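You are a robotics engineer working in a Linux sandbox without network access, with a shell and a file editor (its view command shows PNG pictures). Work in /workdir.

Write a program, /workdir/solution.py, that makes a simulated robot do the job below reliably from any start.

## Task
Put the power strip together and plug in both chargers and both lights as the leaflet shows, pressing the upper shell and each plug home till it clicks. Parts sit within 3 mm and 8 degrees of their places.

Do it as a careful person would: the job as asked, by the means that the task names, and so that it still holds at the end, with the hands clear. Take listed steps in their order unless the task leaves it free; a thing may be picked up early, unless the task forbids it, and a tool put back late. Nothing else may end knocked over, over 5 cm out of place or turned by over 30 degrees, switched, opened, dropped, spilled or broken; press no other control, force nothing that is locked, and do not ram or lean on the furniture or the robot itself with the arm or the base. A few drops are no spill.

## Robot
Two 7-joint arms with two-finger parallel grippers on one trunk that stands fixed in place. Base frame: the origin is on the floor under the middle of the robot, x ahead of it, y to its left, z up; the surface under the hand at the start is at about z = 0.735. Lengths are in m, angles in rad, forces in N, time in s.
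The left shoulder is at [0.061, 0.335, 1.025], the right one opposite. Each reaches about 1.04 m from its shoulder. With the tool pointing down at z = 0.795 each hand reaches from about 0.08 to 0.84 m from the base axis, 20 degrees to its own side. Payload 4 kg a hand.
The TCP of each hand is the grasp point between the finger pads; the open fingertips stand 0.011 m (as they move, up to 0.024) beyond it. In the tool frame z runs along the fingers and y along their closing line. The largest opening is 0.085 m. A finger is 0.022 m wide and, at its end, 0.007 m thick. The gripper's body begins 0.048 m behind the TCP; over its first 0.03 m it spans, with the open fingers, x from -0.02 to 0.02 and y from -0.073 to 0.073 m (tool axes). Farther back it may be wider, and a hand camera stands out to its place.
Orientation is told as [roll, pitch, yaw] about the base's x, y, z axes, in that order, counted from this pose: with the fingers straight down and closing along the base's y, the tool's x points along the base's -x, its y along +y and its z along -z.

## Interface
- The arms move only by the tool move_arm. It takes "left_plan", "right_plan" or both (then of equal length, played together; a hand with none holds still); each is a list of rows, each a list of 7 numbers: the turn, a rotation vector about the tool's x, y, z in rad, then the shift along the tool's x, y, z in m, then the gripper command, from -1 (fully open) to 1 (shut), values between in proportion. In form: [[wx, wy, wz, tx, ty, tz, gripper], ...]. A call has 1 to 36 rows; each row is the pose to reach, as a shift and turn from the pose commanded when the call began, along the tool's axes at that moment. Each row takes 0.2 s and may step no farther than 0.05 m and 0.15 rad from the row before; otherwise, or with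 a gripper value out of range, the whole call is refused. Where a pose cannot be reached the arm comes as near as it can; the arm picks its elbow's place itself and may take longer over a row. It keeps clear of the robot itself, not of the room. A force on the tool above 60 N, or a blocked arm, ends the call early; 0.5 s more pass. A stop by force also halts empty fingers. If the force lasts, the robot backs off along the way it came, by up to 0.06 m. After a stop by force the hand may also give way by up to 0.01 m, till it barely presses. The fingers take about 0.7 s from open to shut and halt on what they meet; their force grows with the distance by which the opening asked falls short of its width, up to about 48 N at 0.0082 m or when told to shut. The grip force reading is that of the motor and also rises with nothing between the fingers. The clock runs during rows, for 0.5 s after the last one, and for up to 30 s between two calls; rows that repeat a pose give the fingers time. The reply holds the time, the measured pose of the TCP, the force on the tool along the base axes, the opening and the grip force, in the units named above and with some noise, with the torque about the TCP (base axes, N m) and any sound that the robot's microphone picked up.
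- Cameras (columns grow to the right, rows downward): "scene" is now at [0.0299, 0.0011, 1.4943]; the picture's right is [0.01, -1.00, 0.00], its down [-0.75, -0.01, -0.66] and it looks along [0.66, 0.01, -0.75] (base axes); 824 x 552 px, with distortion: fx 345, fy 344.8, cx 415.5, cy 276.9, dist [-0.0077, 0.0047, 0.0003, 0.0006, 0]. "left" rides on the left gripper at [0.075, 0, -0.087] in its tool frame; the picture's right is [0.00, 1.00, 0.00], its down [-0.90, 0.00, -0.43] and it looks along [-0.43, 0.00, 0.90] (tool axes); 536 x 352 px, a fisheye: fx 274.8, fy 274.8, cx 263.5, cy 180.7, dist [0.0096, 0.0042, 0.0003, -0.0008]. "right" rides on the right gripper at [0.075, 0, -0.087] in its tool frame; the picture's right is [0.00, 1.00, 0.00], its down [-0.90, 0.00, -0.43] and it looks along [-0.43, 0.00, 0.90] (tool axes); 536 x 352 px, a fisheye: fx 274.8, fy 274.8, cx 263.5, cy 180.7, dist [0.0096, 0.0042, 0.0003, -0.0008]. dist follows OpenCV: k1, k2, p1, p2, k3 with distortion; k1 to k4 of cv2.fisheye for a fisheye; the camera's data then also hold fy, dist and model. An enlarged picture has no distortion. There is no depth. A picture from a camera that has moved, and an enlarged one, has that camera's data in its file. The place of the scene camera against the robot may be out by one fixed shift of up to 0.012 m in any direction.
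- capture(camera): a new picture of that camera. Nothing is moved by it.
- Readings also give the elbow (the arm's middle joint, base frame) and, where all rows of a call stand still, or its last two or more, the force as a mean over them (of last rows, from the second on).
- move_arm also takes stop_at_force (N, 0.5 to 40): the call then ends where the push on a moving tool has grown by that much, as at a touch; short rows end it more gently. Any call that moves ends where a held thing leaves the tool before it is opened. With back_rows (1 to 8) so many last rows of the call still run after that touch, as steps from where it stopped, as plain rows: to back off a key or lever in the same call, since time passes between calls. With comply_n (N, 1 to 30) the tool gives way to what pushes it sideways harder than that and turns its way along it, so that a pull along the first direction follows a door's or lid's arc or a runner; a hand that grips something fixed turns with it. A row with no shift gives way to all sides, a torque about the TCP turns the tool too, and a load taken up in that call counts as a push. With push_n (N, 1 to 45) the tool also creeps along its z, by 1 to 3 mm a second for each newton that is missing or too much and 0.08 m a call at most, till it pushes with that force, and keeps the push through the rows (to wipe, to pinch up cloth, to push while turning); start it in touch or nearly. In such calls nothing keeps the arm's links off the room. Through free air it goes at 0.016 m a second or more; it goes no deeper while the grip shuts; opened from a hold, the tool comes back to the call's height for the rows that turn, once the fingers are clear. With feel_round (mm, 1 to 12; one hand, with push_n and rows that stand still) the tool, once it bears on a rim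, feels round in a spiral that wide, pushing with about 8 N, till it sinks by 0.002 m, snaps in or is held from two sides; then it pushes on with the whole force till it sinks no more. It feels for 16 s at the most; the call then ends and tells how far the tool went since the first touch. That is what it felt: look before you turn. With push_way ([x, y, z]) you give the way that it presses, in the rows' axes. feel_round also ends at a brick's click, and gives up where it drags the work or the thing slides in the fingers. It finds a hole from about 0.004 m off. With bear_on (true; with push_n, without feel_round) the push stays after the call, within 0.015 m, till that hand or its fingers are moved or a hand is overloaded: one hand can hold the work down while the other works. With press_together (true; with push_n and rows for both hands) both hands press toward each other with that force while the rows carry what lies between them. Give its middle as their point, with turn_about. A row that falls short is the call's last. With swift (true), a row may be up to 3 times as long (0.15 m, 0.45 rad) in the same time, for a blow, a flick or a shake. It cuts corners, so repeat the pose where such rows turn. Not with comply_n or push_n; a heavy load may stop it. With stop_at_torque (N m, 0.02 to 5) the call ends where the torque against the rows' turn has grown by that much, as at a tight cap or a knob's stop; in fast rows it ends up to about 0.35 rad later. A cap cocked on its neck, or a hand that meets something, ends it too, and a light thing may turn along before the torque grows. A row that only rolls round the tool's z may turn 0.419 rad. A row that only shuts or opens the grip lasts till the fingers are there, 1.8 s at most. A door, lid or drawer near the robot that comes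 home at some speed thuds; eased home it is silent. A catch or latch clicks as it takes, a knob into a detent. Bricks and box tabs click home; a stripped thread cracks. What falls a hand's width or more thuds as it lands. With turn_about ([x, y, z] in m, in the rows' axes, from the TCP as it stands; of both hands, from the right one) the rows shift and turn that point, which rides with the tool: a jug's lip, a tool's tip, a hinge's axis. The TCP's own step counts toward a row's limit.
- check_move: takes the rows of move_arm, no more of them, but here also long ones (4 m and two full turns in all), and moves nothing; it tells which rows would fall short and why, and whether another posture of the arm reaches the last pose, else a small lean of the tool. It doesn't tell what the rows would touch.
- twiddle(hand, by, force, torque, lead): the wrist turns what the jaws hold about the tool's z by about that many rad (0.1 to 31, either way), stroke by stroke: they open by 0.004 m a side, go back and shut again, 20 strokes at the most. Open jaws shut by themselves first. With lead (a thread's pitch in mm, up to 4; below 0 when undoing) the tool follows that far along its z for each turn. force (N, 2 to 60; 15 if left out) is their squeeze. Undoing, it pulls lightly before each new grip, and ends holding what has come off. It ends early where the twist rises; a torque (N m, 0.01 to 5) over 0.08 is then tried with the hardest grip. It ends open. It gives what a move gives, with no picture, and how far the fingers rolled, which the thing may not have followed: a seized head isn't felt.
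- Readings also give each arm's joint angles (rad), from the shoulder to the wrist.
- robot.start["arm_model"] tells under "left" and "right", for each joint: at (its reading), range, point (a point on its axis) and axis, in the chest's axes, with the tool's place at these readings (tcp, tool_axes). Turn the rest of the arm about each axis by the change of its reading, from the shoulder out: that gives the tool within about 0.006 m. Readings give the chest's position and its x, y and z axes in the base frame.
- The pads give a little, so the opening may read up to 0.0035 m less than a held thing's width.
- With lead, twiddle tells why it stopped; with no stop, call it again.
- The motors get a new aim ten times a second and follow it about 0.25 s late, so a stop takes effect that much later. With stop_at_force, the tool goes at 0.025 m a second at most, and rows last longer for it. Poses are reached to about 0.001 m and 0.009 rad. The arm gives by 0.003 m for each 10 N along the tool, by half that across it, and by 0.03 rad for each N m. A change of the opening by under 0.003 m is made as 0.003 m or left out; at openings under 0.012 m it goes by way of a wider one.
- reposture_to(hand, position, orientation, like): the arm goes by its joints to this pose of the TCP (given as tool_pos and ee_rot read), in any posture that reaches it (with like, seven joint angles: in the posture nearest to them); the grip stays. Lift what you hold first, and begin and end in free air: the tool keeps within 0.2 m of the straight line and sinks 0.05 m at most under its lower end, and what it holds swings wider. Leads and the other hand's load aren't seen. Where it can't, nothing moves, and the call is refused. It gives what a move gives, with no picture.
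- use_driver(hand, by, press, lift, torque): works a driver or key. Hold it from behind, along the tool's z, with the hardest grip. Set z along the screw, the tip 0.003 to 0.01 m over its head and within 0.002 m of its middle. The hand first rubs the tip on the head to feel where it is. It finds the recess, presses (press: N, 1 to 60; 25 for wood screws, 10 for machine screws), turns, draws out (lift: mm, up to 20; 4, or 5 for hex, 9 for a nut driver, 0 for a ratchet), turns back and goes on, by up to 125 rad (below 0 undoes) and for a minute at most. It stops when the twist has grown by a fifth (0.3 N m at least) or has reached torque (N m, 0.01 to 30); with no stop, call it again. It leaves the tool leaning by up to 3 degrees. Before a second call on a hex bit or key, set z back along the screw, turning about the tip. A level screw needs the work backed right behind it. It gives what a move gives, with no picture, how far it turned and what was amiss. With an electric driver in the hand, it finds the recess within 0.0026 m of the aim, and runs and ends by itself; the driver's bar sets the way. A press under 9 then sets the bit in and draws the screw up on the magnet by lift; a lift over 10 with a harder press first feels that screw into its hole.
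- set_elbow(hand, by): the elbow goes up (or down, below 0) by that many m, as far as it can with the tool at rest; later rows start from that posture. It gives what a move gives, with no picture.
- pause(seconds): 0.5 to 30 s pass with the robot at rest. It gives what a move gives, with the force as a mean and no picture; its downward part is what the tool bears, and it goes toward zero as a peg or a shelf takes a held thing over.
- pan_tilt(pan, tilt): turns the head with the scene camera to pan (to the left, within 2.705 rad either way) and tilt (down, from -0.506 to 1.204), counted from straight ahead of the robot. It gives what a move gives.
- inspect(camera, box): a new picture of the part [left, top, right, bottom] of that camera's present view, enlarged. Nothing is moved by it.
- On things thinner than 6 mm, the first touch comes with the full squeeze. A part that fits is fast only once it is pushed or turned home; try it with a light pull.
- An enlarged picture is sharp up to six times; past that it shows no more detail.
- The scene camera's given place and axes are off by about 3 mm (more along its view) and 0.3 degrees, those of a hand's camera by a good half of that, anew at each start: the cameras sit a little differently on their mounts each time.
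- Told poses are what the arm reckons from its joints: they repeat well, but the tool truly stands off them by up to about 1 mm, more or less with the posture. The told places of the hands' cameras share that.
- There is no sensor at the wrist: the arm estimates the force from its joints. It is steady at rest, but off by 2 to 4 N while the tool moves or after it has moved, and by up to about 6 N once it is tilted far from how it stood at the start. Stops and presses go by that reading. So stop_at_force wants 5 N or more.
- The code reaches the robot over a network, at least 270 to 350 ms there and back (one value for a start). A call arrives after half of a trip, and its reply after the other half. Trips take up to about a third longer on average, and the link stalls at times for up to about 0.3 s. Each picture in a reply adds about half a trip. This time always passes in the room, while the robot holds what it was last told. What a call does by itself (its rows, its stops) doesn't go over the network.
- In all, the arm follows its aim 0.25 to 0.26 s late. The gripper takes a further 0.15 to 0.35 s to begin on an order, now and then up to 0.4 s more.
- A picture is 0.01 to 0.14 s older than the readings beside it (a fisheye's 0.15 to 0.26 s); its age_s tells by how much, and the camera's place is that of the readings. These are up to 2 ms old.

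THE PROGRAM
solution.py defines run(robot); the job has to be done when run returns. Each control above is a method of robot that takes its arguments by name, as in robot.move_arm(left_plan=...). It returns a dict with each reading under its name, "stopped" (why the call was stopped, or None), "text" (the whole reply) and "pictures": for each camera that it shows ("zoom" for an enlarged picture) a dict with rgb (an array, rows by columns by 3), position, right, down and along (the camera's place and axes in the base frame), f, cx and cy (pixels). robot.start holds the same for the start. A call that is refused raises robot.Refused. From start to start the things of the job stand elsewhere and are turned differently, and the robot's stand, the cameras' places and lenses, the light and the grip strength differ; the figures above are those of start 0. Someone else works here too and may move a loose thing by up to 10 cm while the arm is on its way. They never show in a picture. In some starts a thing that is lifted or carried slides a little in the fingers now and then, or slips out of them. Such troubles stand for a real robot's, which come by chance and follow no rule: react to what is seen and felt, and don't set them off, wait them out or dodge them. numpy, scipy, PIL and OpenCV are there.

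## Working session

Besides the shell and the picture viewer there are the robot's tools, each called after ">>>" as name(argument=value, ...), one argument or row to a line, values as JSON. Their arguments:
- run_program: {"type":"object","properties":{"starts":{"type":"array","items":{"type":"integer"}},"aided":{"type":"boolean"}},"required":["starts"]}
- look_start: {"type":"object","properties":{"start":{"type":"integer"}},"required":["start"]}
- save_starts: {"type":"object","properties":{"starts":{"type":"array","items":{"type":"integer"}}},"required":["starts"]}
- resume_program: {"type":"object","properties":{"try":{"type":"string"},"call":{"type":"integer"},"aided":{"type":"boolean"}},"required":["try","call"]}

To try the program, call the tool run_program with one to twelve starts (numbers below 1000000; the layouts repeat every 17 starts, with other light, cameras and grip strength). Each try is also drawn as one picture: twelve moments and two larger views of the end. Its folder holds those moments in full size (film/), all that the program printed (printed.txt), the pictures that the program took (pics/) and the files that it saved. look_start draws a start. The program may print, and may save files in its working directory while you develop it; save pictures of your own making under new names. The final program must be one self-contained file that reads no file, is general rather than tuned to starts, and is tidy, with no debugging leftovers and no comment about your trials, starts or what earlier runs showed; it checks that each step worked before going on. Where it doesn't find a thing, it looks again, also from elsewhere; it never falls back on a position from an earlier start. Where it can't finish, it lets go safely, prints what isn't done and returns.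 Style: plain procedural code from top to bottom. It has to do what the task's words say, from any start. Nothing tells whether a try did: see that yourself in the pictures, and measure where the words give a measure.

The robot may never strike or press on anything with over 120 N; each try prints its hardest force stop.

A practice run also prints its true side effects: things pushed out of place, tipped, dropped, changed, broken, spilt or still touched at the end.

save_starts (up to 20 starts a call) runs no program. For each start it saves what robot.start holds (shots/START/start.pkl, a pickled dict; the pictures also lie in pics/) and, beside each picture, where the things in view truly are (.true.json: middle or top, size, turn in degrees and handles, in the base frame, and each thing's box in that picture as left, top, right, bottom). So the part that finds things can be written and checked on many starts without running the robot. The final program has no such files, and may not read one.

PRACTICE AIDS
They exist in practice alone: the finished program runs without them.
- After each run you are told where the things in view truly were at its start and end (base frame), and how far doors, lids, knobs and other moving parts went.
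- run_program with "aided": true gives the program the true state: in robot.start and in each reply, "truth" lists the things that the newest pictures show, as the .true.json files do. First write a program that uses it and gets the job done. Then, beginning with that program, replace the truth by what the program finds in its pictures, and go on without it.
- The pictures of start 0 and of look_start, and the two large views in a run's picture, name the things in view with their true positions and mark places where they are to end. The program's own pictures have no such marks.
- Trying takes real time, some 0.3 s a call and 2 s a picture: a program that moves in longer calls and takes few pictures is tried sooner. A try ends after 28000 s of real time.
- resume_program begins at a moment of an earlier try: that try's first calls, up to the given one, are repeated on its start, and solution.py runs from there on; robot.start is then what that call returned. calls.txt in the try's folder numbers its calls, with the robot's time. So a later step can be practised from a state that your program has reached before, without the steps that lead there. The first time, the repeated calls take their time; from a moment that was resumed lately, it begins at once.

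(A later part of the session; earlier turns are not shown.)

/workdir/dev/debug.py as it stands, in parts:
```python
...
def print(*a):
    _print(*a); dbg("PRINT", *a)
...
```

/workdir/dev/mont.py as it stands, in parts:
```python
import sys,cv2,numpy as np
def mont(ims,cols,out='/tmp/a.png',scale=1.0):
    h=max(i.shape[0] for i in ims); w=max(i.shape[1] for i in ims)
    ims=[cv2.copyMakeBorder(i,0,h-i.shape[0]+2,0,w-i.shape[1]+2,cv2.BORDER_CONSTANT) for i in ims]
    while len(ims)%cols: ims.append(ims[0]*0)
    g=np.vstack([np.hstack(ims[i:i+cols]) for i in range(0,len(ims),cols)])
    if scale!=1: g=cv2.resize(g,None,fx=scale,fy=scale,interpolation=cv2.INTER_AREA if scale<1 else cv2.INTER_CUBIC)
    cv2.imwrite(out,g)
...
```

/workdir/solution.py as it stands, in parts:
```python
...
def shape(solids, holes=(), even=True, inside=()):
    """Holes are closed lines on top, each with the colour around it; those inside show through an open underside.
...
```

>>> run_program(
  starts=[92,93,94,95,96,97,98,99,100,101,102,103],
  aided=false,
)

```text
start 92: the program ran to its end; ended at 620 s after 278 calls; force stops 0; side effects: none; picture: runs/037_start92/film.png
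truly, at the start (base frame, m): brass contact bar middle [0.715, 0.055, 0.751], turned -90.0 degrees; brass contact bar middle [0.775, 0.055, 0.751], turned -90.0 degrees; overload breaker middle [0.58, 0.295, 0.76], turned -84.0 degrees; rocker module middle [0.59, 0.23, 0.761], turned -95.0 degrees; charging module middle [0.67, 0.285, 0.759], turned -86.0 degrees; socket insert middle [0.76, 0.28, 0.759], turned -87.0 degrees; socket insert middle [0.75, 0.2, 0.759], turned -96.0 degrees; socket insert middle [0.8, -0.343, 0.754], turned -179.0 degrees; upper shell middle [0.67, 0.365, 0.759], turned 0.0 degrees; green travel charger middle [0.623, -0.268, 0.756], turned 75.0 degrees; pink travel charger middle [0.686, -0.235, 0.756], turned -98.0 degrees; orange night light middle [0.714, -0.326, 0.759], turned 91.0 degrees; purple stick lamp middle [0.75, -0.095, 0.777], turned -90.0 degrees; lower shell middle [0.61, 0.04, 0.75], turned -90.0 degrees; blue work board middle [0.67, 0.04, 0.748], turned -90.0 degrees
truly, at the end (base frame, m): brass contact bar middle [0.6, 0.029, 0.755], turned -90.0 degrees; brass contact bar middle [0.619, 0.028, 0.755], turned -90.0 degrees; overload breaker middle [0.61, 0.145, 0.764], turned -90.0 degrees; rocker module middle [0.609, 0.117, 0.765], turned -90.0 degrees; charging module middle [0.609, -0.068, 0.763], turned -90.0 degrees; socket insert middle [0.61, 0.077, 0.763], turned -90.0 degrees; socket insert middle [0.609, 0.028, 0.763], turned -90.0 degrees; socket insert middle [0.61, -0.019, 0.763], turned -90.0 degrees; upper shell middle [0.609, 0.041, 0.763], turned -90.0 degrees; green travel charger middle [0.611, 0.077, 0.791], turned -90.0 degrees; pink travel charger middle [0.61, 0.029, 0.791],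 turned -90.0 degrees; orange night light middle [0.611, -0.019, 0.793], turned -90.0 degrees; purple stick lamp middle [0.609, -0.068, 0.797], turned -90.0 degrees
The power strip is together and all four plugs have clicked home.

start 93: the program ran to its end; ended at 660 s after 303 calls; force stops 0; side effects: none; picture: runs/037_start93/film.png
truly, at the start (base frame, m): brass contact bar middle [0.715, 0.055, 0.751], turned -90.0 degrees; brass contact bar middle [0.775, 0.055, 0.751], turned -90.0 degrees; overload breaker middle [0.58, 0.295, 0.76], turned -84.0 degrees; rocker module middle [0.59, 0.23, 0.761], turned -95.0 degrees; charging module middle [0.67, 0.285, 0.759], turned -86.0 degrees; socket insert middle [0.76, 0.28, 0.759], turned -87.0 degrees; socket insert middle [0.75, 0.2, 0.759], turned -96.0 degrees; socket insert middle [0.61, -0.175, 0.759], turned -82.0 degrees; upper shell middle [0.67, 0.365, 0.759], turned 0.0 degrees; green travel charger middle [0.596, -0.257, 0.756], turned 6.0 degrees; pink travel charger middle [0.742, -0.318, 0.756], turned -94.0 degrees; orange night light middle [0.646, -0.236, 0.759], turned -120.0 degrees; purple stick lamp middle [0.75, -0.095, 0.777], turned -90.0 degrees; lower shell middle [0.61, 0.04, 0.75], turned -90.0 degrees; blue work board middle [0.67, 0.04, 0.748], turned -90.0 degrees
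truly, at the end (base frame, m): brass contact bar middle [0.6, 0.028, 0.755], turned -90.0 degrees; brass contact bar middle [0.619, 0.028, 0.755], turned -90.0 degrees; overload breaker middle [0.61, 0.144, 0.764], turned -90.0 degrees; rocker module middle [0.609, 0.117, 0.765], turned -90.0 degrees; charging module middle [0.609, -0.069, 0.763], turned -90.0 degrees; socket insert middle [0.61, 0.076, 0.763], turned -90.0 degrees; socket insert middle [0.609, 0.027, 0.763], turned -90.0 degrees; socket insert middle [0.61, -0.02, 0.763], turned -90.0 degrees; upper shell middle [0.609, 0.04, 0.763], turned -90.0 degrees; green travel charger middle [0.611, 0.076, 0.791], turned 90.0 degrees; pink travel charger middle [0.609, 0.028, 0.791], turned -90.0 degrees; orange night light middle [0.611, -0.02, 0.793], turned -90.0 degrees; purple stick lamp middle [0.609, -0.069, 0.798], turned -90.0 degrees
Trouble: the socket insert isn't where it was
The power strip is together and all four plugs have clicked home.

start 94: the program ran to its end; ended at 716 s after 318 calls; force stops 0; side effects: none; picture: runs/037_start94/film.png
truly, at the start (base frame, m): brass contact bar middle [0.715, 0.055, 0.751], turned -90.0 degrees; brass contact bar middle [0.775, 0.055, 0.751], turned -90.0 degrees; overload breaker middle [0.58, 0.295, 0.76], turned -84.0 degrees; rocker module middle [0.59, 0.23, 0.761], turned -95.0 degrees; charging module middle [0.67, 0.285, 0.759], turned -86.0 degrees; socket insert middle [0.76, 0.28, 0.759], turned -87.0 degrees; socket insert middle [0.75, 0.2, 0.759], turned -96.0 degrees; socket insert middle [0.61, -0.175, 0.759], turned -82.0 degrees; upper shell middle [0.67, 0.365, 0.759], turned 0.0 degrees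; green travel charger middle [0.654, -0.279, 0.756], turned 32.0 degrees; pink travel charger middle [0.793, -0.368, 0.747], turned -106.0 degrees; orange night light middle [0.81, -0.274, 0.759], turned 50.0 degrees; purple stick lamp middle [0.75, -0.095, 0.777], turned -90.0 degrees; lower shell middle [0.61, 0.04, 0.75], turned -90.0 degrees; blue work board middle [0.67, 0.04, 0.748], turned -90.0 degrees; teal pyjama shorts middle [0.735, 0.12, 0.635], its own corners (two of the hem, then the upper outer ends) [[0.497, 0.437, 0.639], [0.497, -0.198, 0.639], [0.977, -0.079, 0.639], [0.976, 0.314, 0.644]], the middle of its top edge [0.977, 0.12, 0.635], 100% lying open
truly, at the end (base frame, m): brass contact bar middle [0.6, 0.029, 0.755], turned -90.0 degrees; brass contact bar middle [0.619, 0.029, 0.755], turned -90.0 degrees; overload breaker middle [0.61, 0.144, 0.764], turned -90.0 degrees; rocker module middle [0.61, 0.117, 0.765], turned -90.0 degrees; charging module middle [0.609, -0.068, 0.763], turned -90.0 degrees; socket insert middle [0.611, 0.076, 0.763], turned -90.0 degrees; socket insert middle [0.61, 0.028, 0.763], turned -90.0 degrees; socket insert middle [0.61, -0.019, 0.763], turned -90.0 degrees; upper shell middle [0.61, 0.04, 0.763], turned -90.0 degrees; green travel charger middle [0.612, 0.076, 0.791], turned -90.0 degrees; pink travel charger middle [0.611, 0.028, 0.791], turned -90.0 degrees; orange night light middle [0.611, -0.02, 0.793], turned -90.0 degrees; purple stick lamp middle [0.61, -0.068, 0.798], turned -90.0 degrees
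Trouble: the socket insert isn't where it was
The power strip is together and all four plugs have clicked home.

start 95: the program ran to its end; ended at 786 s after 343 calls; force stops 0; side effects: none; picture: runs/037_start95/film.png
truly, at the start (base frame, m): brass contact bar middle [0.715, 0.105, 0.751], turned -90.0 degrees; brass contact bar middle [0.775, 0.105, 0.751], turned -90.0 degrees; overload breaker middle [0.58, 0.345, 0.76], turned -84.0 degrees; rocker module middle [0.59, 0.28, 0.761], turned -95.0 degrees; charging module middle [0.67, 0.335, 0.759], turned -86.0 degrees; socket insert middle [0.76, 0.33, 0.759], turned -87.0 degrees; socket insert middle [0.75, 0.25, 0.759], turned -96.0 degrees; socket insert middle [0.646, -0.279, 0.759], turned -123.0 degrees; upper shell middle [0.67, 0.415, 0.759], turned 0.0 degrees; green travel charger middle [0.792, -0.252, 0.756], turned -100.0 degrees; pink travel charger middle [0.616, -0.209, 0.756], turned -99.0 degrees; orange night light middle [0.736, -0.269, 0.759], turned -69.0 degrees; purple stick lamp middle [0.75, -0.045, 0.777], turned -90.0 degrees; lower shell middle [0.61, 0.09, 0.75], turned -90.0 degrees; blue work board middle [0.67, 0.09, 0.748], turned -90.0 degrees
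truly, at the end (base frame, m): brass contact bar middle [0.6, 0.078, 0.755], turned -90.0 degrees; brass contact bar middle [0.619, 0.078, 0.755], turned -90.0 degrees; overload breaker middle [0.61, 0.194, 0.764], turned -90.0 degrees; rocker module middle [0.609, 0.167, 0.765], turned -90.0 degrees; charging module middle [0.609, -0.018, 0.763], turned -90.0 degrees; socket insert middle [0.61, 0.126, 0.763], turned -90.0 degrees; socket insert middle [0.61, 0.078, 0.763], turned -90.0 degrees; socket insert middle [0.61, 0.031, 0.763], turned -90.0 degrees; upper shell middle [0.61, 0.09, 0.763], turned -90.0 degrees; green travel charger middle [0.611, 0.126, 0.79], turned 90.0 degrees; pink travel charger middle [0.611, 0.078, 0.791], turned -90.0 degrees; orange night light middle [0.611, 0.03, 0.793], turned -90.0 degrees; purple stick lamp middle [0.61, -0.018, 0.798], turned -90.0 degrees
Trouble: the socket insert slipped out of the fingers
Trouble: the green charger slipped out of the fingers
The power strip is together and all four plugs have clicked home.

start 96: the program ran to its end; ended at 733 s after 336 calls; force stops 0; side effects: none; picture: runs/037_start96/film.png
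truly, at the start (base frame, m): brass contact bar middle [0.715, 0.055, 0.751], turned -90.0 degrees; brass contact bar middle [0.775, 0.055, 0.751], turned -90.0 degrees; overload breaker middle [0.58, 0.295, 0.76], turned -84.0 degrees; rocker module middle [0.59, 0.23, 0.761], turned -95.0 degrees; charging module middle [0.67, 0.285, 0.759], turned -86.0 degrees; socket insert middle [0.76, 0.28, 0.759], turned -87.0 degrees; socket insert middle [0.75, 0.2, 0.759], turned -96.0 degrees; socket insert middle [0.576, -0.252, 0.759], turned 119.0 degrees; upper shell middle [0.67, 0.365, 0.759], turned 0.0 degrees; green travel charger middle [0.765, -0.359, 0.747], turned -137.0 degrees; pink travel charger middle [0.847, -0.243, 0.747], turned -78.0 degrees; orange night light middle [0.646, -0.308, 0.759], turned -112.0 degrees; purple stick lamp middle [0.75, -0.095, 0.777], turned -90.0 degrees; lower shell middle [0.61, 0.04, 0.75], turned -90.0 degrees; blue work board middle [0.67, 0.04, 0.748], turned -90.0 degrees; teal pyjama shorts middle [0.735, 0.12, 0.635], its own corners (two of the hem, then the upper outer ends) [[0.497, 0.437, 0.639], [0.497, -0.198, 0.639], [0.977, -0.079, 0.639], [0.976, 0.314, 0.644]], the middle of its top edge [0.977, 0.12, 0.635], 100% lying open
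truly, at the end (base frame, m): brass contact bar middle [0.6, 0.029, 0.755], turned -90.0 degrees; brass contact bar middle [0.619, 0.03, 0.755], turned -90.0 degrees; overload breaker middle [0.61, 0.144, 0.764], turned -90.0 degrees; rocker module middle [0.61, 0.117, 0.765], turned -90.0 degrees; charging module middle [0.609, -0.068, 0.763], turned -90.0 degrees; socket insert middle [0.61, 0.076, 0.763], turned -90.0 degrees; socket insert middle [0.61, 0.028, 0.763], turned -90.0 degrees; socket insert middle [0.61, -0.02, 0.763], turned 90.0 degrees; upper shell middle [0.61, 0.04, 0.763], turned -90.0 degrees; green travel charger middle [0.611, 0.076, 0.791], turned 90.0 degrees; pink travel charger middle [0.611, 0.028, 0.79], turned -90.0 degrees; orange night light middle [0.611, -0.02, 0.793], turned -90.0 degrees; purple stick lamp middle [0.61, -0.068, 0.798], turned -90.0 degrees
Trouble: the socket insert isn't where it was
The power strip is together and all four plugs have clicked home.

start 97: the program ran to its end; ended at 784 s after 350 calls; force stops 0; side effects: none; picture: runs/037_start97/film.png
truly, at the start (base frame, m): brass contact bar middle [0.715, 0.055, 0.751], turned -90.0 degrees; brass contact bar middle [0.775, 0.055, 0.751], turned -90.0 degrees; overload breaker middle [0.58, 0.295, 0.76], turned -84.0 degrees; rocker module middle [0.59, 0.23, 0.761], turned -95.0 degrees; charging module middle [0.67, 0.285, 0.759], turned -86.0 degrees; socket insert middle [0.76, 0.28, 0.759], turned -87.0 degrees; socket insert middle [0.75, 0.2, 0.759], turned -96.0 degrees; socket insert middle [0.66, -0.314, 0.759], turned -82.0 degrees; upper shell middle [0.67, 0.365, 0.759], turned 0.0 degrees; green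 travel charger middle [0.796, -0.244, 0.756], turned -95.0 degrees; pink travel charger middle [0.714, -0.311, 0.756], turned -50.0 degrees; orange night light middle [0.668, -0.231, 0.759], turned 5.0 degrees; purple stick lamp middle [0.75, -0.095, 0.777], turned -90.0 degrees; lower shell middle [0.61, 0.04, 0.75], turned -90.0 degrees; blue work board middle [0.67, 0.04, 0.748], turned -90.0 degrees; teal pyjama shorts middle [0.731, 0.125, 0.635], its own corners (two of the hem, then the upper outer ends) [[0.49, 0.44, 0.639], [0.497, -0.195, 0.639], [0.975, -0.071, 0.639], [0.97, 0.323, 0.644]], the middle of its top edge [0.973, 0.128, 0.635], 100% lying open
truly, at the end (base frame, m): brass contact bar middle [0.6, 0.027, 0.755], turned -90.0 degrees; brass contact bar middle [0.619, 0.028, 0.755], turned -90.0 degrees; overload breaker middle [0.61, 0.144, 0.764], turned -90.0 degrees; rocker module middle [0.61, 0.116, 0.765], turned -90.0 degrees; charging module middle [0.609, -0.069, 0.763], turned -90.0 degrees; socket insert middle [0.61, 0.076, 0.763], turned -90.0 degrees; socket insert middle [0.61, 0.027, 0.763], turned -90.0 degrees; socket insert middle [0.61, -0.02, 0.763], turned -90.0 degrees; upper shell middle [0.61, 0.04, 0.763], turned -90.0 degrees; green travel charger middle [0.611, 0.076, 0.791], turned 90.0 degrees; pink travel charger middle [0.611, 0.028, 0.791], turned -90.0 degrees; orange night light middle [0.61, -0.02, 0.793], turned -90.0 degrees; purple stick lamp middle [0.61, -0.069, 0.798], turned -90.0 degrees
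Trouble: the fingers met something on the way to the socket insert
The power strip is together and all four plugs have clicked home.

start 98: the program ran to its end; ended at 650 s after 309 calls; force stops 0; side effects: none; picture: runs/037_start98/film.png
truly, at the start (base frame, m): brass contact bar middle [0.715, 0.055, 0.751], turned -90.0 degrees; brass contact bar middle [0.775, 0.055, 0.751], turned -90.0 degrees; overload breaker middle [0.58, 0.295, 0.76], turned -84.0 degrees; rocker module middle [0.59, 0.23, 0.761], turned -95.0 degrees; charging module middle [0.67, 0.285, 0.759], turned -86.0 degrees; socket insert middle [0.76, 0.28, 0.759], turned -87.0 degrees; socket insert middle [0.75, 0.2, 0.759], turned -96.0 degrees; socket insert middle [0.626, -0.271, 0.759], turned 179.0 degrees; upper shell middle [0.67, 0.365, 0.759], turned 0.0 degrees; green travel charger middle [0.75, -0.22, 0.773], turned -90.0 degrees; pink travel charger middle [0.558, -0.235, 0.756], turned -58.0 degrees; orange night light middle [0.8, -0.254, 0.759], turned -163.0 degrees; purple stick lamp middle [0.75, -0.095, 0.777], turned -90.0 degrees; lower shell middle [0.61, 0.04, 0.75], turned -90.0 degrees; blue work board middle [0.67, 0.04, 0.748], turned -90.0 degrees
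truly, at the end (base frame, m): brass contact bar middle [0.601, 0.028, 0.755], turned -90.0 degrees; brass contact bar middle [0.62, 0.028, 0.755], turned -90.0 degrees; overload breaker middle [0.61, 0.144, 0.764], turned -90.0 degrees; rocker module middle [0.61, 0.118, 0.765], turned -90.0 degrees; charging module middle [0.61, -0.068, 0.763], turned -90.0 degrees; socket insert middle [0.611, 0.077, 0.763], turned -90.0 degrees; socket insert middle [0.61, 0.029, 0.763], turned -90.0 degrees; socket insert middle [0.61, -0.019, 0.763], turned -90.0 degrees; upper shell middle [0.61, 0.041, 0.763], turned -90.0 degrees; green travel charger middle [0.611, 0.077, 0.791], turned -90.0 degrees; pink travel charger middle [0.611, 0.029, 0.791], turned -90.0 degrees; orange night light middle [0.611, -0.019, 0.793], turned -90.0 degrees; purple stick lamp middle [0.61, -0.068, 0.798], turned -90.0 degrees
Trouble: the rocker module isn't where it was
The power strip is together and all four plugs have clicked home.

start 99: the program ran to its end; ended at 667 s after 308 calls; force stops 0; side effects: none; picture: runs/037_start99/film.png
truly, at the start (base frame, m): brass contact bar middle [0.715, 0.055, 0.751], turned -90.0 degrees; brass contact bar middle [0.775, 0.055, 0.751], turned -90.0 degrees; overload breaker middle [0.58, 0.295, 0.76], turned -84.0 degrees; rocker module middle [0.59, 0.23, 0.761], turned -95.0 degrees; charging module middle [0.67, 0.285, 0.759], turned -86.0 degrees; socket insert middle [0.76, 0.28, 0.759], turned -87.0 degrees; socket insert middle [0.75, 0.2, 0.759], turned -96.0 degrees; socket insert middle [0.532, -0.238, 0.759], turned -18.0 degrees; upper shell middle [0.67, 0.365, 0.759], turned 0.0 degrees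; green travel charger middle [0.7, -0.255, 0.756], turned 37.0 degrees; pink travel charger middle [0.827, -0.264, 0.755], turned 0.0 degrees; orange night light middle [0.643, -0.28, 0.759], turned 123.0 degrees; purple stick lamp middle [0.75, -0.095, 0.777], turned -90.0 degrees; lower shell middle [0.61, 0.04, 0.75], turned -90.0 degrees; blue work board middle [0.67, 0.04, 0.748], turned -90.0 degrees
truly, at the end (base frame, m): brass contact bar middle [0.601, 0.028, 0.755], turned -90.0 degrees; brass contact bar middle [0.619, 0.028, 0.755], turned -90.0 degrees; overload breaker middle [0.61, 0.144, 0.764], turned -90.0 degrees; rocker module middle [0.609, 0.118, 0.765], turned -90.0 degrees; charging module middle [0.609, -0.068, 0.763], turned -90.0 degrees; socket insert middle [0.61, 0.077, 0.763], turned -90.0 degrees; socket insert middle [0.61, 0.029, 0.763], turned -90.0 degrees; socket insert middle [0.61, -0.02, 0.763], turned -90.0 degrees; upper shell middle [0.61, 0.041, 0.763], turned -90.0 degrees; green travel charger middle [0.611, 0.077, 0.79], turned 90.0 degrees; pink travel charger middle [0.61, 0.029, 0.791], turned -90.0 degrees; orange night light middle [0.61, -0.019, 0.793], turned -90.0 degrees; purple stick lamp middle [0.61, -0.068, 0.797], turned -90.0 degrees
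The power strip is together and all four plugs have clicked home.

start 100: the program ran to its end; ended at 627 s after 284 calls; force stops 0; side effects: none; picture: runs/037_start100/film.png
truly, at the start (base frame, m): brass contact bar middle [0.715, 0.055, 0.751], turned -90.0 degrees; brass contact bar middle [0.775, 0.055, 0.751], turned -90.0 degrees; overload breaker middle [0.58, 0.295, 0.76], turned -84.0 degrees; rocker module middle [0.59, 0.23, 0.761], turned -95.0 degrees; charging module middle [0.67, 0.285, 0.759], turned -86.0 degrees; socket insert middle [0.76, 0.28, 0.759], turned -87.0 degrees; socket insert middle [0.75, 0.2, 0.759], turned -96.0 degrees; socket insert middle [0.61, -0.175, 0.759], turned -82.0 degrees; upper shell middle [0.67, 0.365, 0.759], turned 0.0 degrees; green travel charger middle [0.552, -0.255, 0.756], turned -89.0 degrees; pink travel charger middle [0.604, -0.255, 0.756], turned 148.0 degrees; orange night light middle [0.852, -0.263, 0.75], turned -117.0 degrees; purple stick lamp middle [0.75, -0.095, 0.777], turned -90.0 degrees; lower shell middle [0.61, 0.04, 0.75], turned -90.0 degrees; blue work board middle [0.67, 0.04, 0.748], turned -90.0 degrees
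truly, at the end (base frame, m): brass contact bar middle [0.6, 0.028, 0.755], turned -90.0 degrees; brass contact bar middle [0.619, 0.028, 0.755], turned -90.0 degrees; overload breaker middle [0.61, 0.144, 0.764], turned -90.0 degrees; rocker module middle [0.609, 0.117, 0.765], turned -90.0 degrees; charging module middle [0.609, -0.068, 0.763], turned -90.0 degrees; socket insert middle [0.61, 0.076, 0.763], turned -90.0 degrees; socket insert middle [0.61, 0.028, 0.763], turned -90.0 degrees; socket insert middle [0.61, -0.019, 0.763], turned -90.0 degrees; upper shell middle [0.609, 0.04, 0.763], turned -90.0 degrees; green travel charger middle [0.611, 0.076, 0.791], turned -90.0 degrees; pink travel charger middle [0.611, 0.028, 0.791], turned -90.0 degrees; orange night light middle [0.611, -0.02, 0.793], turned -90.0 degrees; purple stick lamp middle [0.609, -0.068, 0.797], turned -90.0 degrees
The power strip is together and all four plugs have clicked home.

start 101: the program ran to its end; ended at 870 s after 347 calls; force stops 0; side effects: none; picture: runs/037_start101/film.png
truly, at the start (base frame, m): brass contact bar middle [0.715, 0.005, 0.751], turned -90.0 degrees; brass contact bar middle [0.775, 0.005, 0.751], turned -90.0 degrees; overload breaker middle [0.58, 0.245, 0.76], turned -84.0 degrees; rocker module middle [0.59, 0.18, 0.761], turned -95.0 degrees; charging module middle [0.67, 0.235, 0.759], turned -86.0 degrees; socket insert middle [0.76, 0.23, 0.759], turned -87.0 degrees; socket insert middle [0.75, 0.15, 0.759], turned -96.0 degrees; socket insert middle [0.675, -0.369, 0.759], turned -139.0 degrees; upper shell middle [0.67, 0.315, 0.759], turned 0.0 degrees; green travel charger middle [0.656, -0.31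, 0.756], turned -39.0 degrees; pink travel charger middle [0.769, -0.42, 0.747], turned 99.0 degrees; orange night light middle [0.799, -0.32, 0.759], turned -97.0 degrees; purple stick lamp middle [0.75, -0.145, 0.777], turned -90.0 degrees; lower shell middle [0.61, -0.01, 0.75], turned -90.0 degrees; blue work board middle [0.67, -0.01, 0.748], turned -90.0 degrees; teal pyjama shorts middle [0.735, 0.068, 0.635], its own corners (two of the hem, then the upper outer ends) [[0.496, 0.385, 0.639], [0.498, -0.25, 0.639], [0.977, -0.129, 0.639], [0.975, 0.264, 0.644]], the middle of its top edge [0.976, 0.069, 0.635], 100% lying open
truly, at the end (base frame, m): brass contact bar middle [0.601, -0.021, 0.755], turned -90.0 degrees; brass contact bar middle [0.62, -0.021, 0.755], turned -90.0 degrees; overload breaker middle [0.611, 0.094, 0.764], turned -90.0 degrees; rocker module middle [0.61, 0.067, 0.765], turned -90.0 degrees; charging module middle [0.61, -0.118, 0.763], turned -90.0 degrees; socket insert middle [0.61, 0.026, 0.763], turned -90.0 degrees; socket insert middle [0.611, -0.022, 0.763], turned -90.0 degrees; socket insert middle [0.611, -0.069, 0.763], turned -90.0 degrees; upper shell middle [0.611, -0.009, 0.763], turned -90.0 degrees; green travel charger middle [0.611, 0.027, 0.791], turned -90.0 degrees; pink travel charger middle [0.612, -0.021, 0.791], turned -90.0 degrees; orange night light middle [0.611, -0.069, 0.793], turned -90.0 degrees; purple stick lamp middle [0.611, -0.118, 0.798], turned -90.0 degrees
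Trouble: the upper shell slipped out of the fingers
Trouble: the fingers met something on the way to the upper shell
The power strip is together and all four plugs have clicked home.

start 102: the program ran to its end; ended at 653 s after 299 calls; force stops 0; side effects: none; picture: runs/037_start102/film.png
truly, at the start (base frame, m): brass contact bar middle [0.715, 0.005, 0.751], turned -90.0 degrees; brass contact bar middle [0.775, 0.005, 0.751], turned -90.0 degrees; overload breaker middle [0.58, 0.245, 0.76], turned -84.0 degrees; rocker module middle [0.59, 0.18, 0.761], turned -95.0 degrees; charging module middle [0.67, 0.235, 0.759], turned -86.0 degrees; socket insert middle [0.76, 0.23, 0.759], turned -87.0 degrees; socket insert middle [0.75, 0.15, 0.759], turned -96.0 degrees; socket insert middle [0.61, -0.225, 0.759], turned -82.0 degrees; upper shell middle [0.67, 0.315, 0.759], turned 0.0 degrees; green travel charger middle [0.685, -0.337, 0.756], turned -138.0 degrees; pink travel charger middle [0.773, -0.396, 0.752], turned -90.0 degrees; orange night light middle [0.625, -0.299, 0.759], turned -82.0 degrees; purple stick lamp middle [0.75, -0.145, 0.777], turned -90.0 degrees; lower shell middle [0.61, -0.01, 0.75], turned -90.0 degrees; blue work board middle [0.67, -0.01, 0.748], turned -90.0 degrees
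truly, at the end (base frame, m): brass contact bar middle [0.601, -0.023, 0.755], turned -89.0 degrees; brass contact bar middle [0.62, -0.022, 0.755], turned -90.0 degrees; overload breaker middle [0.61, 0.094, 0.764], turned -90.0 degrees; rocker module middle [0.61, 0.067, 0.765], turned -90.0 degrees; charging module middle [0.611, -0.118, 0.763], turned -90.0 degrees; socket insert middle [0.611, 0.026, 0.763], turned -90.0 degrees; socket insert middle [0.611, -0.022, 0.763], turned -90.0 degrees; socket insert middle [0.611, -0.07, 0.763], turned -90.0 degrees; upper shell middle [0.61, -0.01, 0.763], turned -90.0 degrees; green travel charger middle [0.612, 0.026, 0.792], turned 90.0 degrees; pink travel charger middle [0.611, -0.022, 0.791], turned -90.0 degrees; orange night light middle [0.611, -0.07, 0.793], turned -90.0 degrees; purple stick lamp middle [0.611, -0.118, 0.797], turned -90.0 degrees
Trouble: the pink charger isn't where it was
The power strip is together and all four plugs have clicked home.

start 103: the program ran to its end; ended at 717 s after 311 calls; force stops 0; side effects: none; picture: runs/037_start103/film.png
truly, at the start (base frame, m): brass contact bar middle [0.715, 0.155, 0.751], turned -90.0 degrees; brass contact bar middle [0.775, 0.155, 0.751], turned -90.0 degrees; overload breaker middle [0.58, 0.395, 0.76], turned -84.0 degrees; rocker module middle [0.59, 0.33, 0.761], turned -95.0 degrees; charging module middle [0.67, 0.385, 0.759], turned -86.0 degrees; socket insert middle [0.76, 0.38, 0.759], turned -87.0 degrees; socket insert middle [0.75, 0.3, 0.759], turned -96.0 degrees; socket insert middle [0.603, -0.155, 0.759], turned 118.0 degrees; upper shell middle [0.67, 0.465, 0.759], turned 0.0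 degrees; green travel charger middle [0.78, -0.273, 0.747], turned 8.0 degrees; pink travel charger middle [0.74, -0.223, 0.756], turned -96.0 degrees; orange night light middle [0.798, -0.137, 0.759], turned -123.0 degrees; purple stick lamp middle [0.75, 0.005, 0.777], turned -90.0 degrees; lower shell middle [0.61, 0.14, 0.75], turned -90.0 degrees; blue work board middle [0.67, 0.14, 0.748], turned -90.0 degrees
truly, at the end (base frame, m): brass contact bar middle [0.6, 0.128, 0.755], turned -90.0 degrees; brass contact bar middle [0.619, 0.129, 0.755], turned -90.0 degrees; overload breaker middle [0.61, 0.244, 0.764], turned -90.0 degrees; rocker module middle [0.609, 0.218, 0.765], turned -90.0 degrees; charging module middle [0.609, 0.032, 0.763], turned -90.0 degrees; socket insert middle [0.61, 0.176, 0.763], turned -90.0 degrees; socket insert middle [0.61, 0.128, 0.763], turned -90.0 degrees; socket insert middle [0.61, 0.08, 0.763], turned 90.0 degrees; upper shell middle [0.61, 0.14, 0.763], turned -90.0 degrees; green travel charger middle [0.611, 0.176, 0.791], turned 90.0 degrees; pink travel charger middle [0.611, 0.128, 0.791], turned -90.0 degrees; orange night light middle [0.611, 0.08, 0.794], turned -90.0 degrees; purple stick lamp middle [0.61, 0.032, 0.797], turned -90.0 degrees
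Trouble: the rocker module isn't where it was
The power strip is together and all four plugs have clicked home.
```

View /workdir/runs/037_start103/film.png

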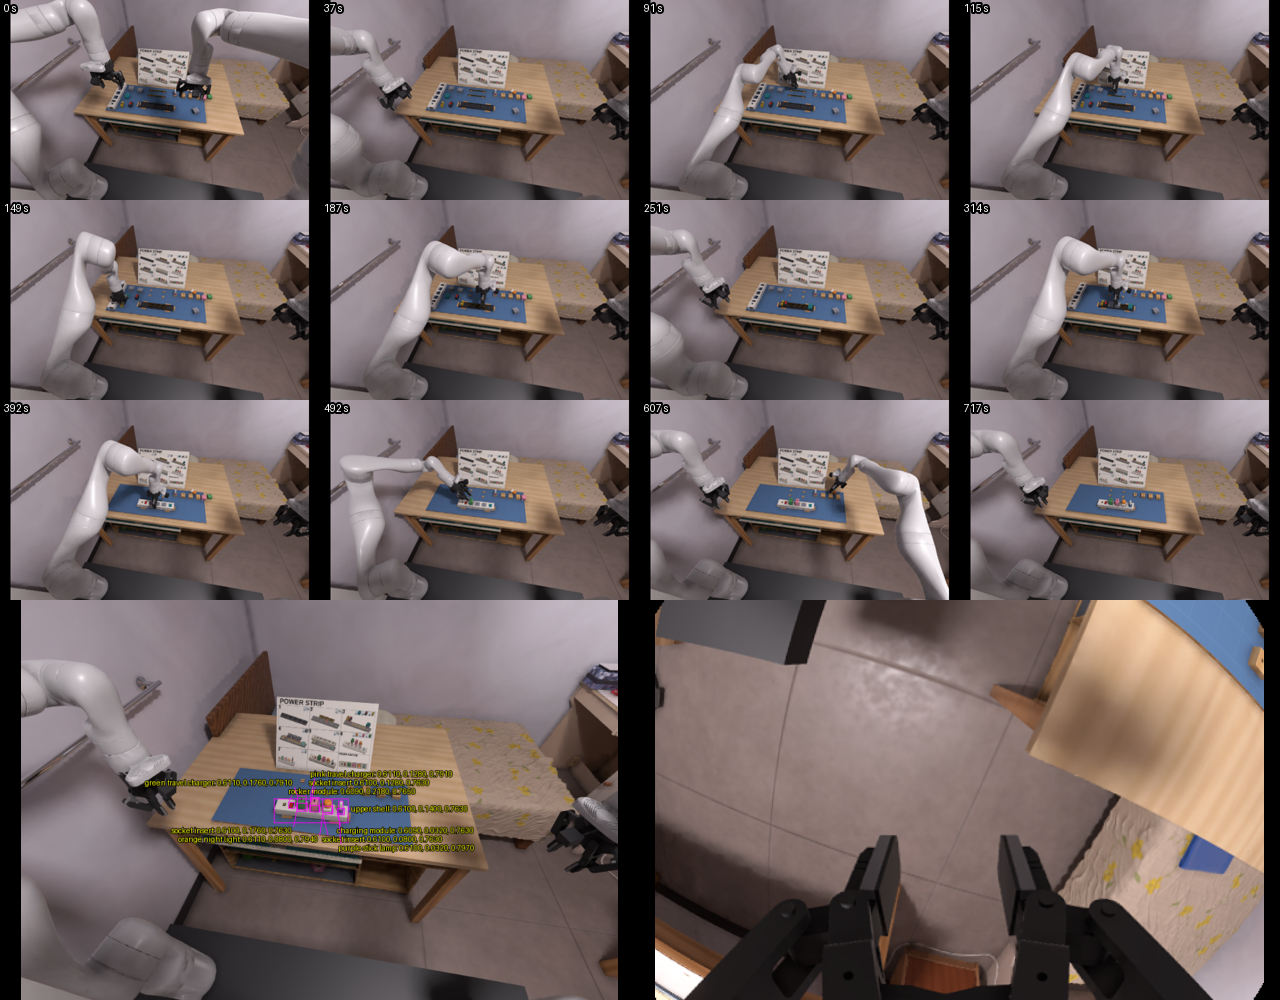

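View /workdir/runs/037_start101/film.png

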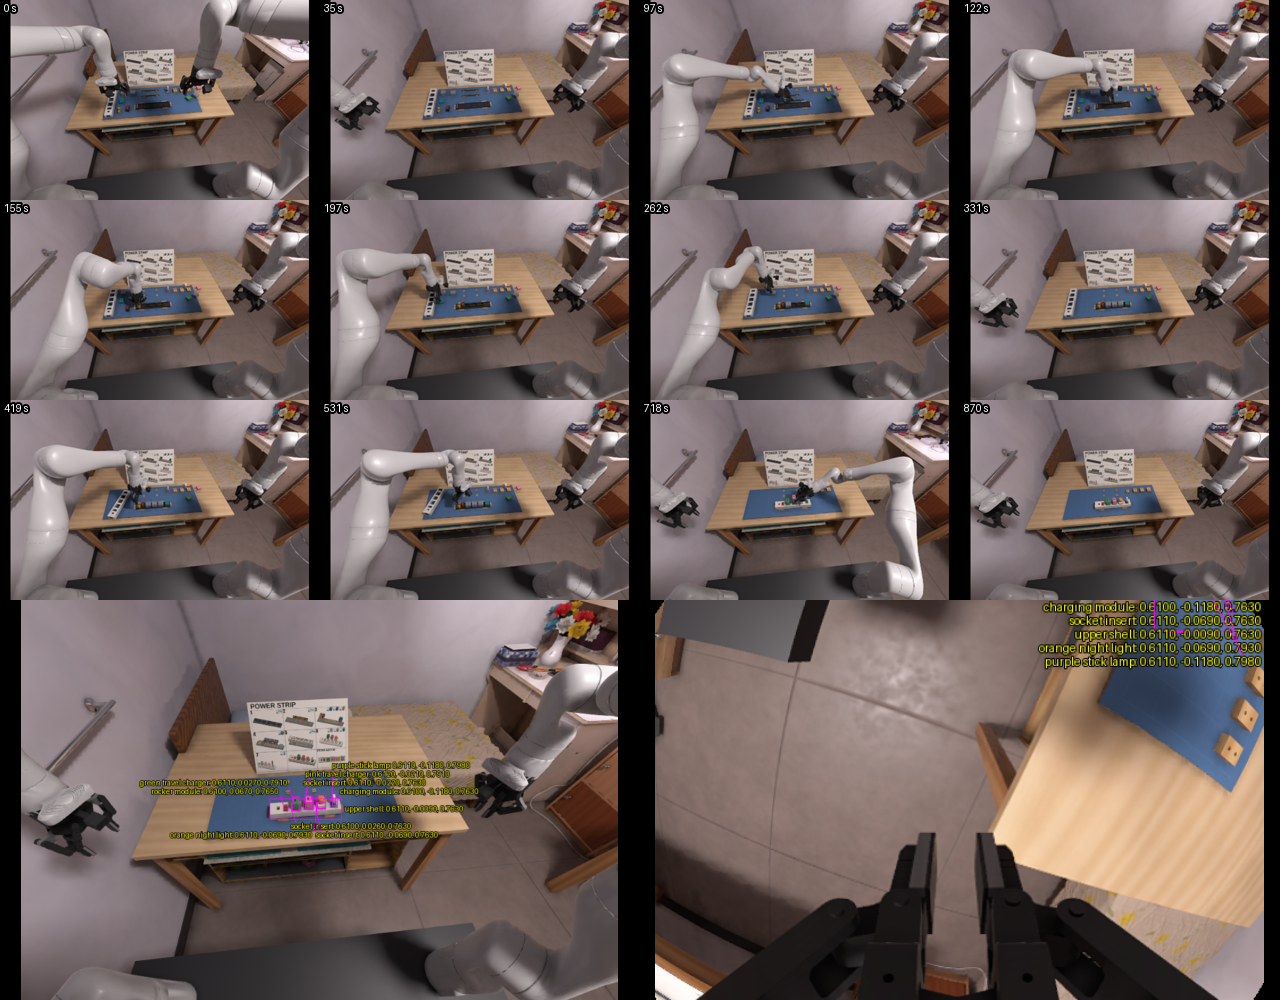

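```bash
cd /workdir; ls runs/037_start103; for s in 92 93 94 95 96 97 98 99 100 101 102 103; do echo -n "$s: "; grep -c -i -E "snap|click" runs/037_start$s/calls.txt; done; tail -50 runs/037_start103/calls.txt | cut -c1-220
```

```text
calls.txt
film
film.png
pics
printed.txt
solution.py
92: 0
93: 0
94: 0
95: 0
96: 0
97: 0
98: 0
99: 0
100: 0
101: 0
102: 0
103: 0
262 616.5 s move_arm
263 616.9 s inspect
264 618.5 s move_arm
265 623.0 s move_arm
266 624.6 s move_arm
267 626.5 s move_arm
268 628.1 s check_move
269 634.6 s move_arm
270 635.0 s inspect
271 636.9 s move_arm
272 639.2 s move_arm
273 641.5 s move_arm
274 643.4 s move_arm
275 649.5 s move_arm
276 649.9 s inspect
277 650.6 s inspect
278 652.2 s move_arm
279 654.0 s move_arm
280 656.4 s move_arm
281 658.3 s move_arm
282 660.3 s move_arm
283 662.2 s move_arm
284 664.2 s move_arm
285 665.7 s move_arm
286 667.2 s move_arm
287 669.3 s move_arm
288 674.0 s move_arm
289 678.2 s move_arm
290 678.6 s check_move
291 683.0 s move_arm
292 683.4 s inspect
293 685.9 s move_arm
294 688.4 s move_arm
295 689.9 s move_arm
296 691.5 s move_arm
297 693.8 s move_arm
298 694.2 s inspect
299 694.9 s inspect
300 696.6 s move_arm
301 698.3 s move_arm
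302 701.0 s move_arm
303 702.9 s move_arm
304 704.9 s move_arm
305 706.8 s move_arm
306 708.3 s move_arm
307 710.2 s move_arm
308 712.2 s move_arm
309 716.1 s move_arm
310 716.4 s inspect
311 717.1 s inspect
```

```bash
cd /workdir && cp solution.py /tmp/solution_037.py && python3 - <<'E'
import glob,cv2,numpy as np
tiles=[]
for s in range(92,104):
    p=sorted(glob.glob(f'runs/037_start{s}/pics/*.png'))
    im=cv2.imread(p[-1]); 
    if s==92: print(p[-3:],im.shape)
    im=cv2.resize(im,(440,int(440*im.shape[0]/im.shape[1])),interpolation=cv2.INTER_AREA)
    t=np.zeros((330,440,3),np.uint8); h=min(330,im.shape[0]); o=(im.shape[0]-h)//2; t[:h]=im[o:o+h]
    cv2.putText(t,str(s),(5,20),0,0.7,(0,255,255),2); tiles.append(t)
cv2.imwrite('/tmp/a.png',np.vstack([np.hstack(tiles[i:i+4]) for i in (0,4,8)]))
E
```

```text
['runs/037_start92/pics/303_zoom.png', 'runs/037_start92/pics/317_zoom.png', 'runs/037_start92/pics/318_zoom.png'] (549, 824, 3)
```

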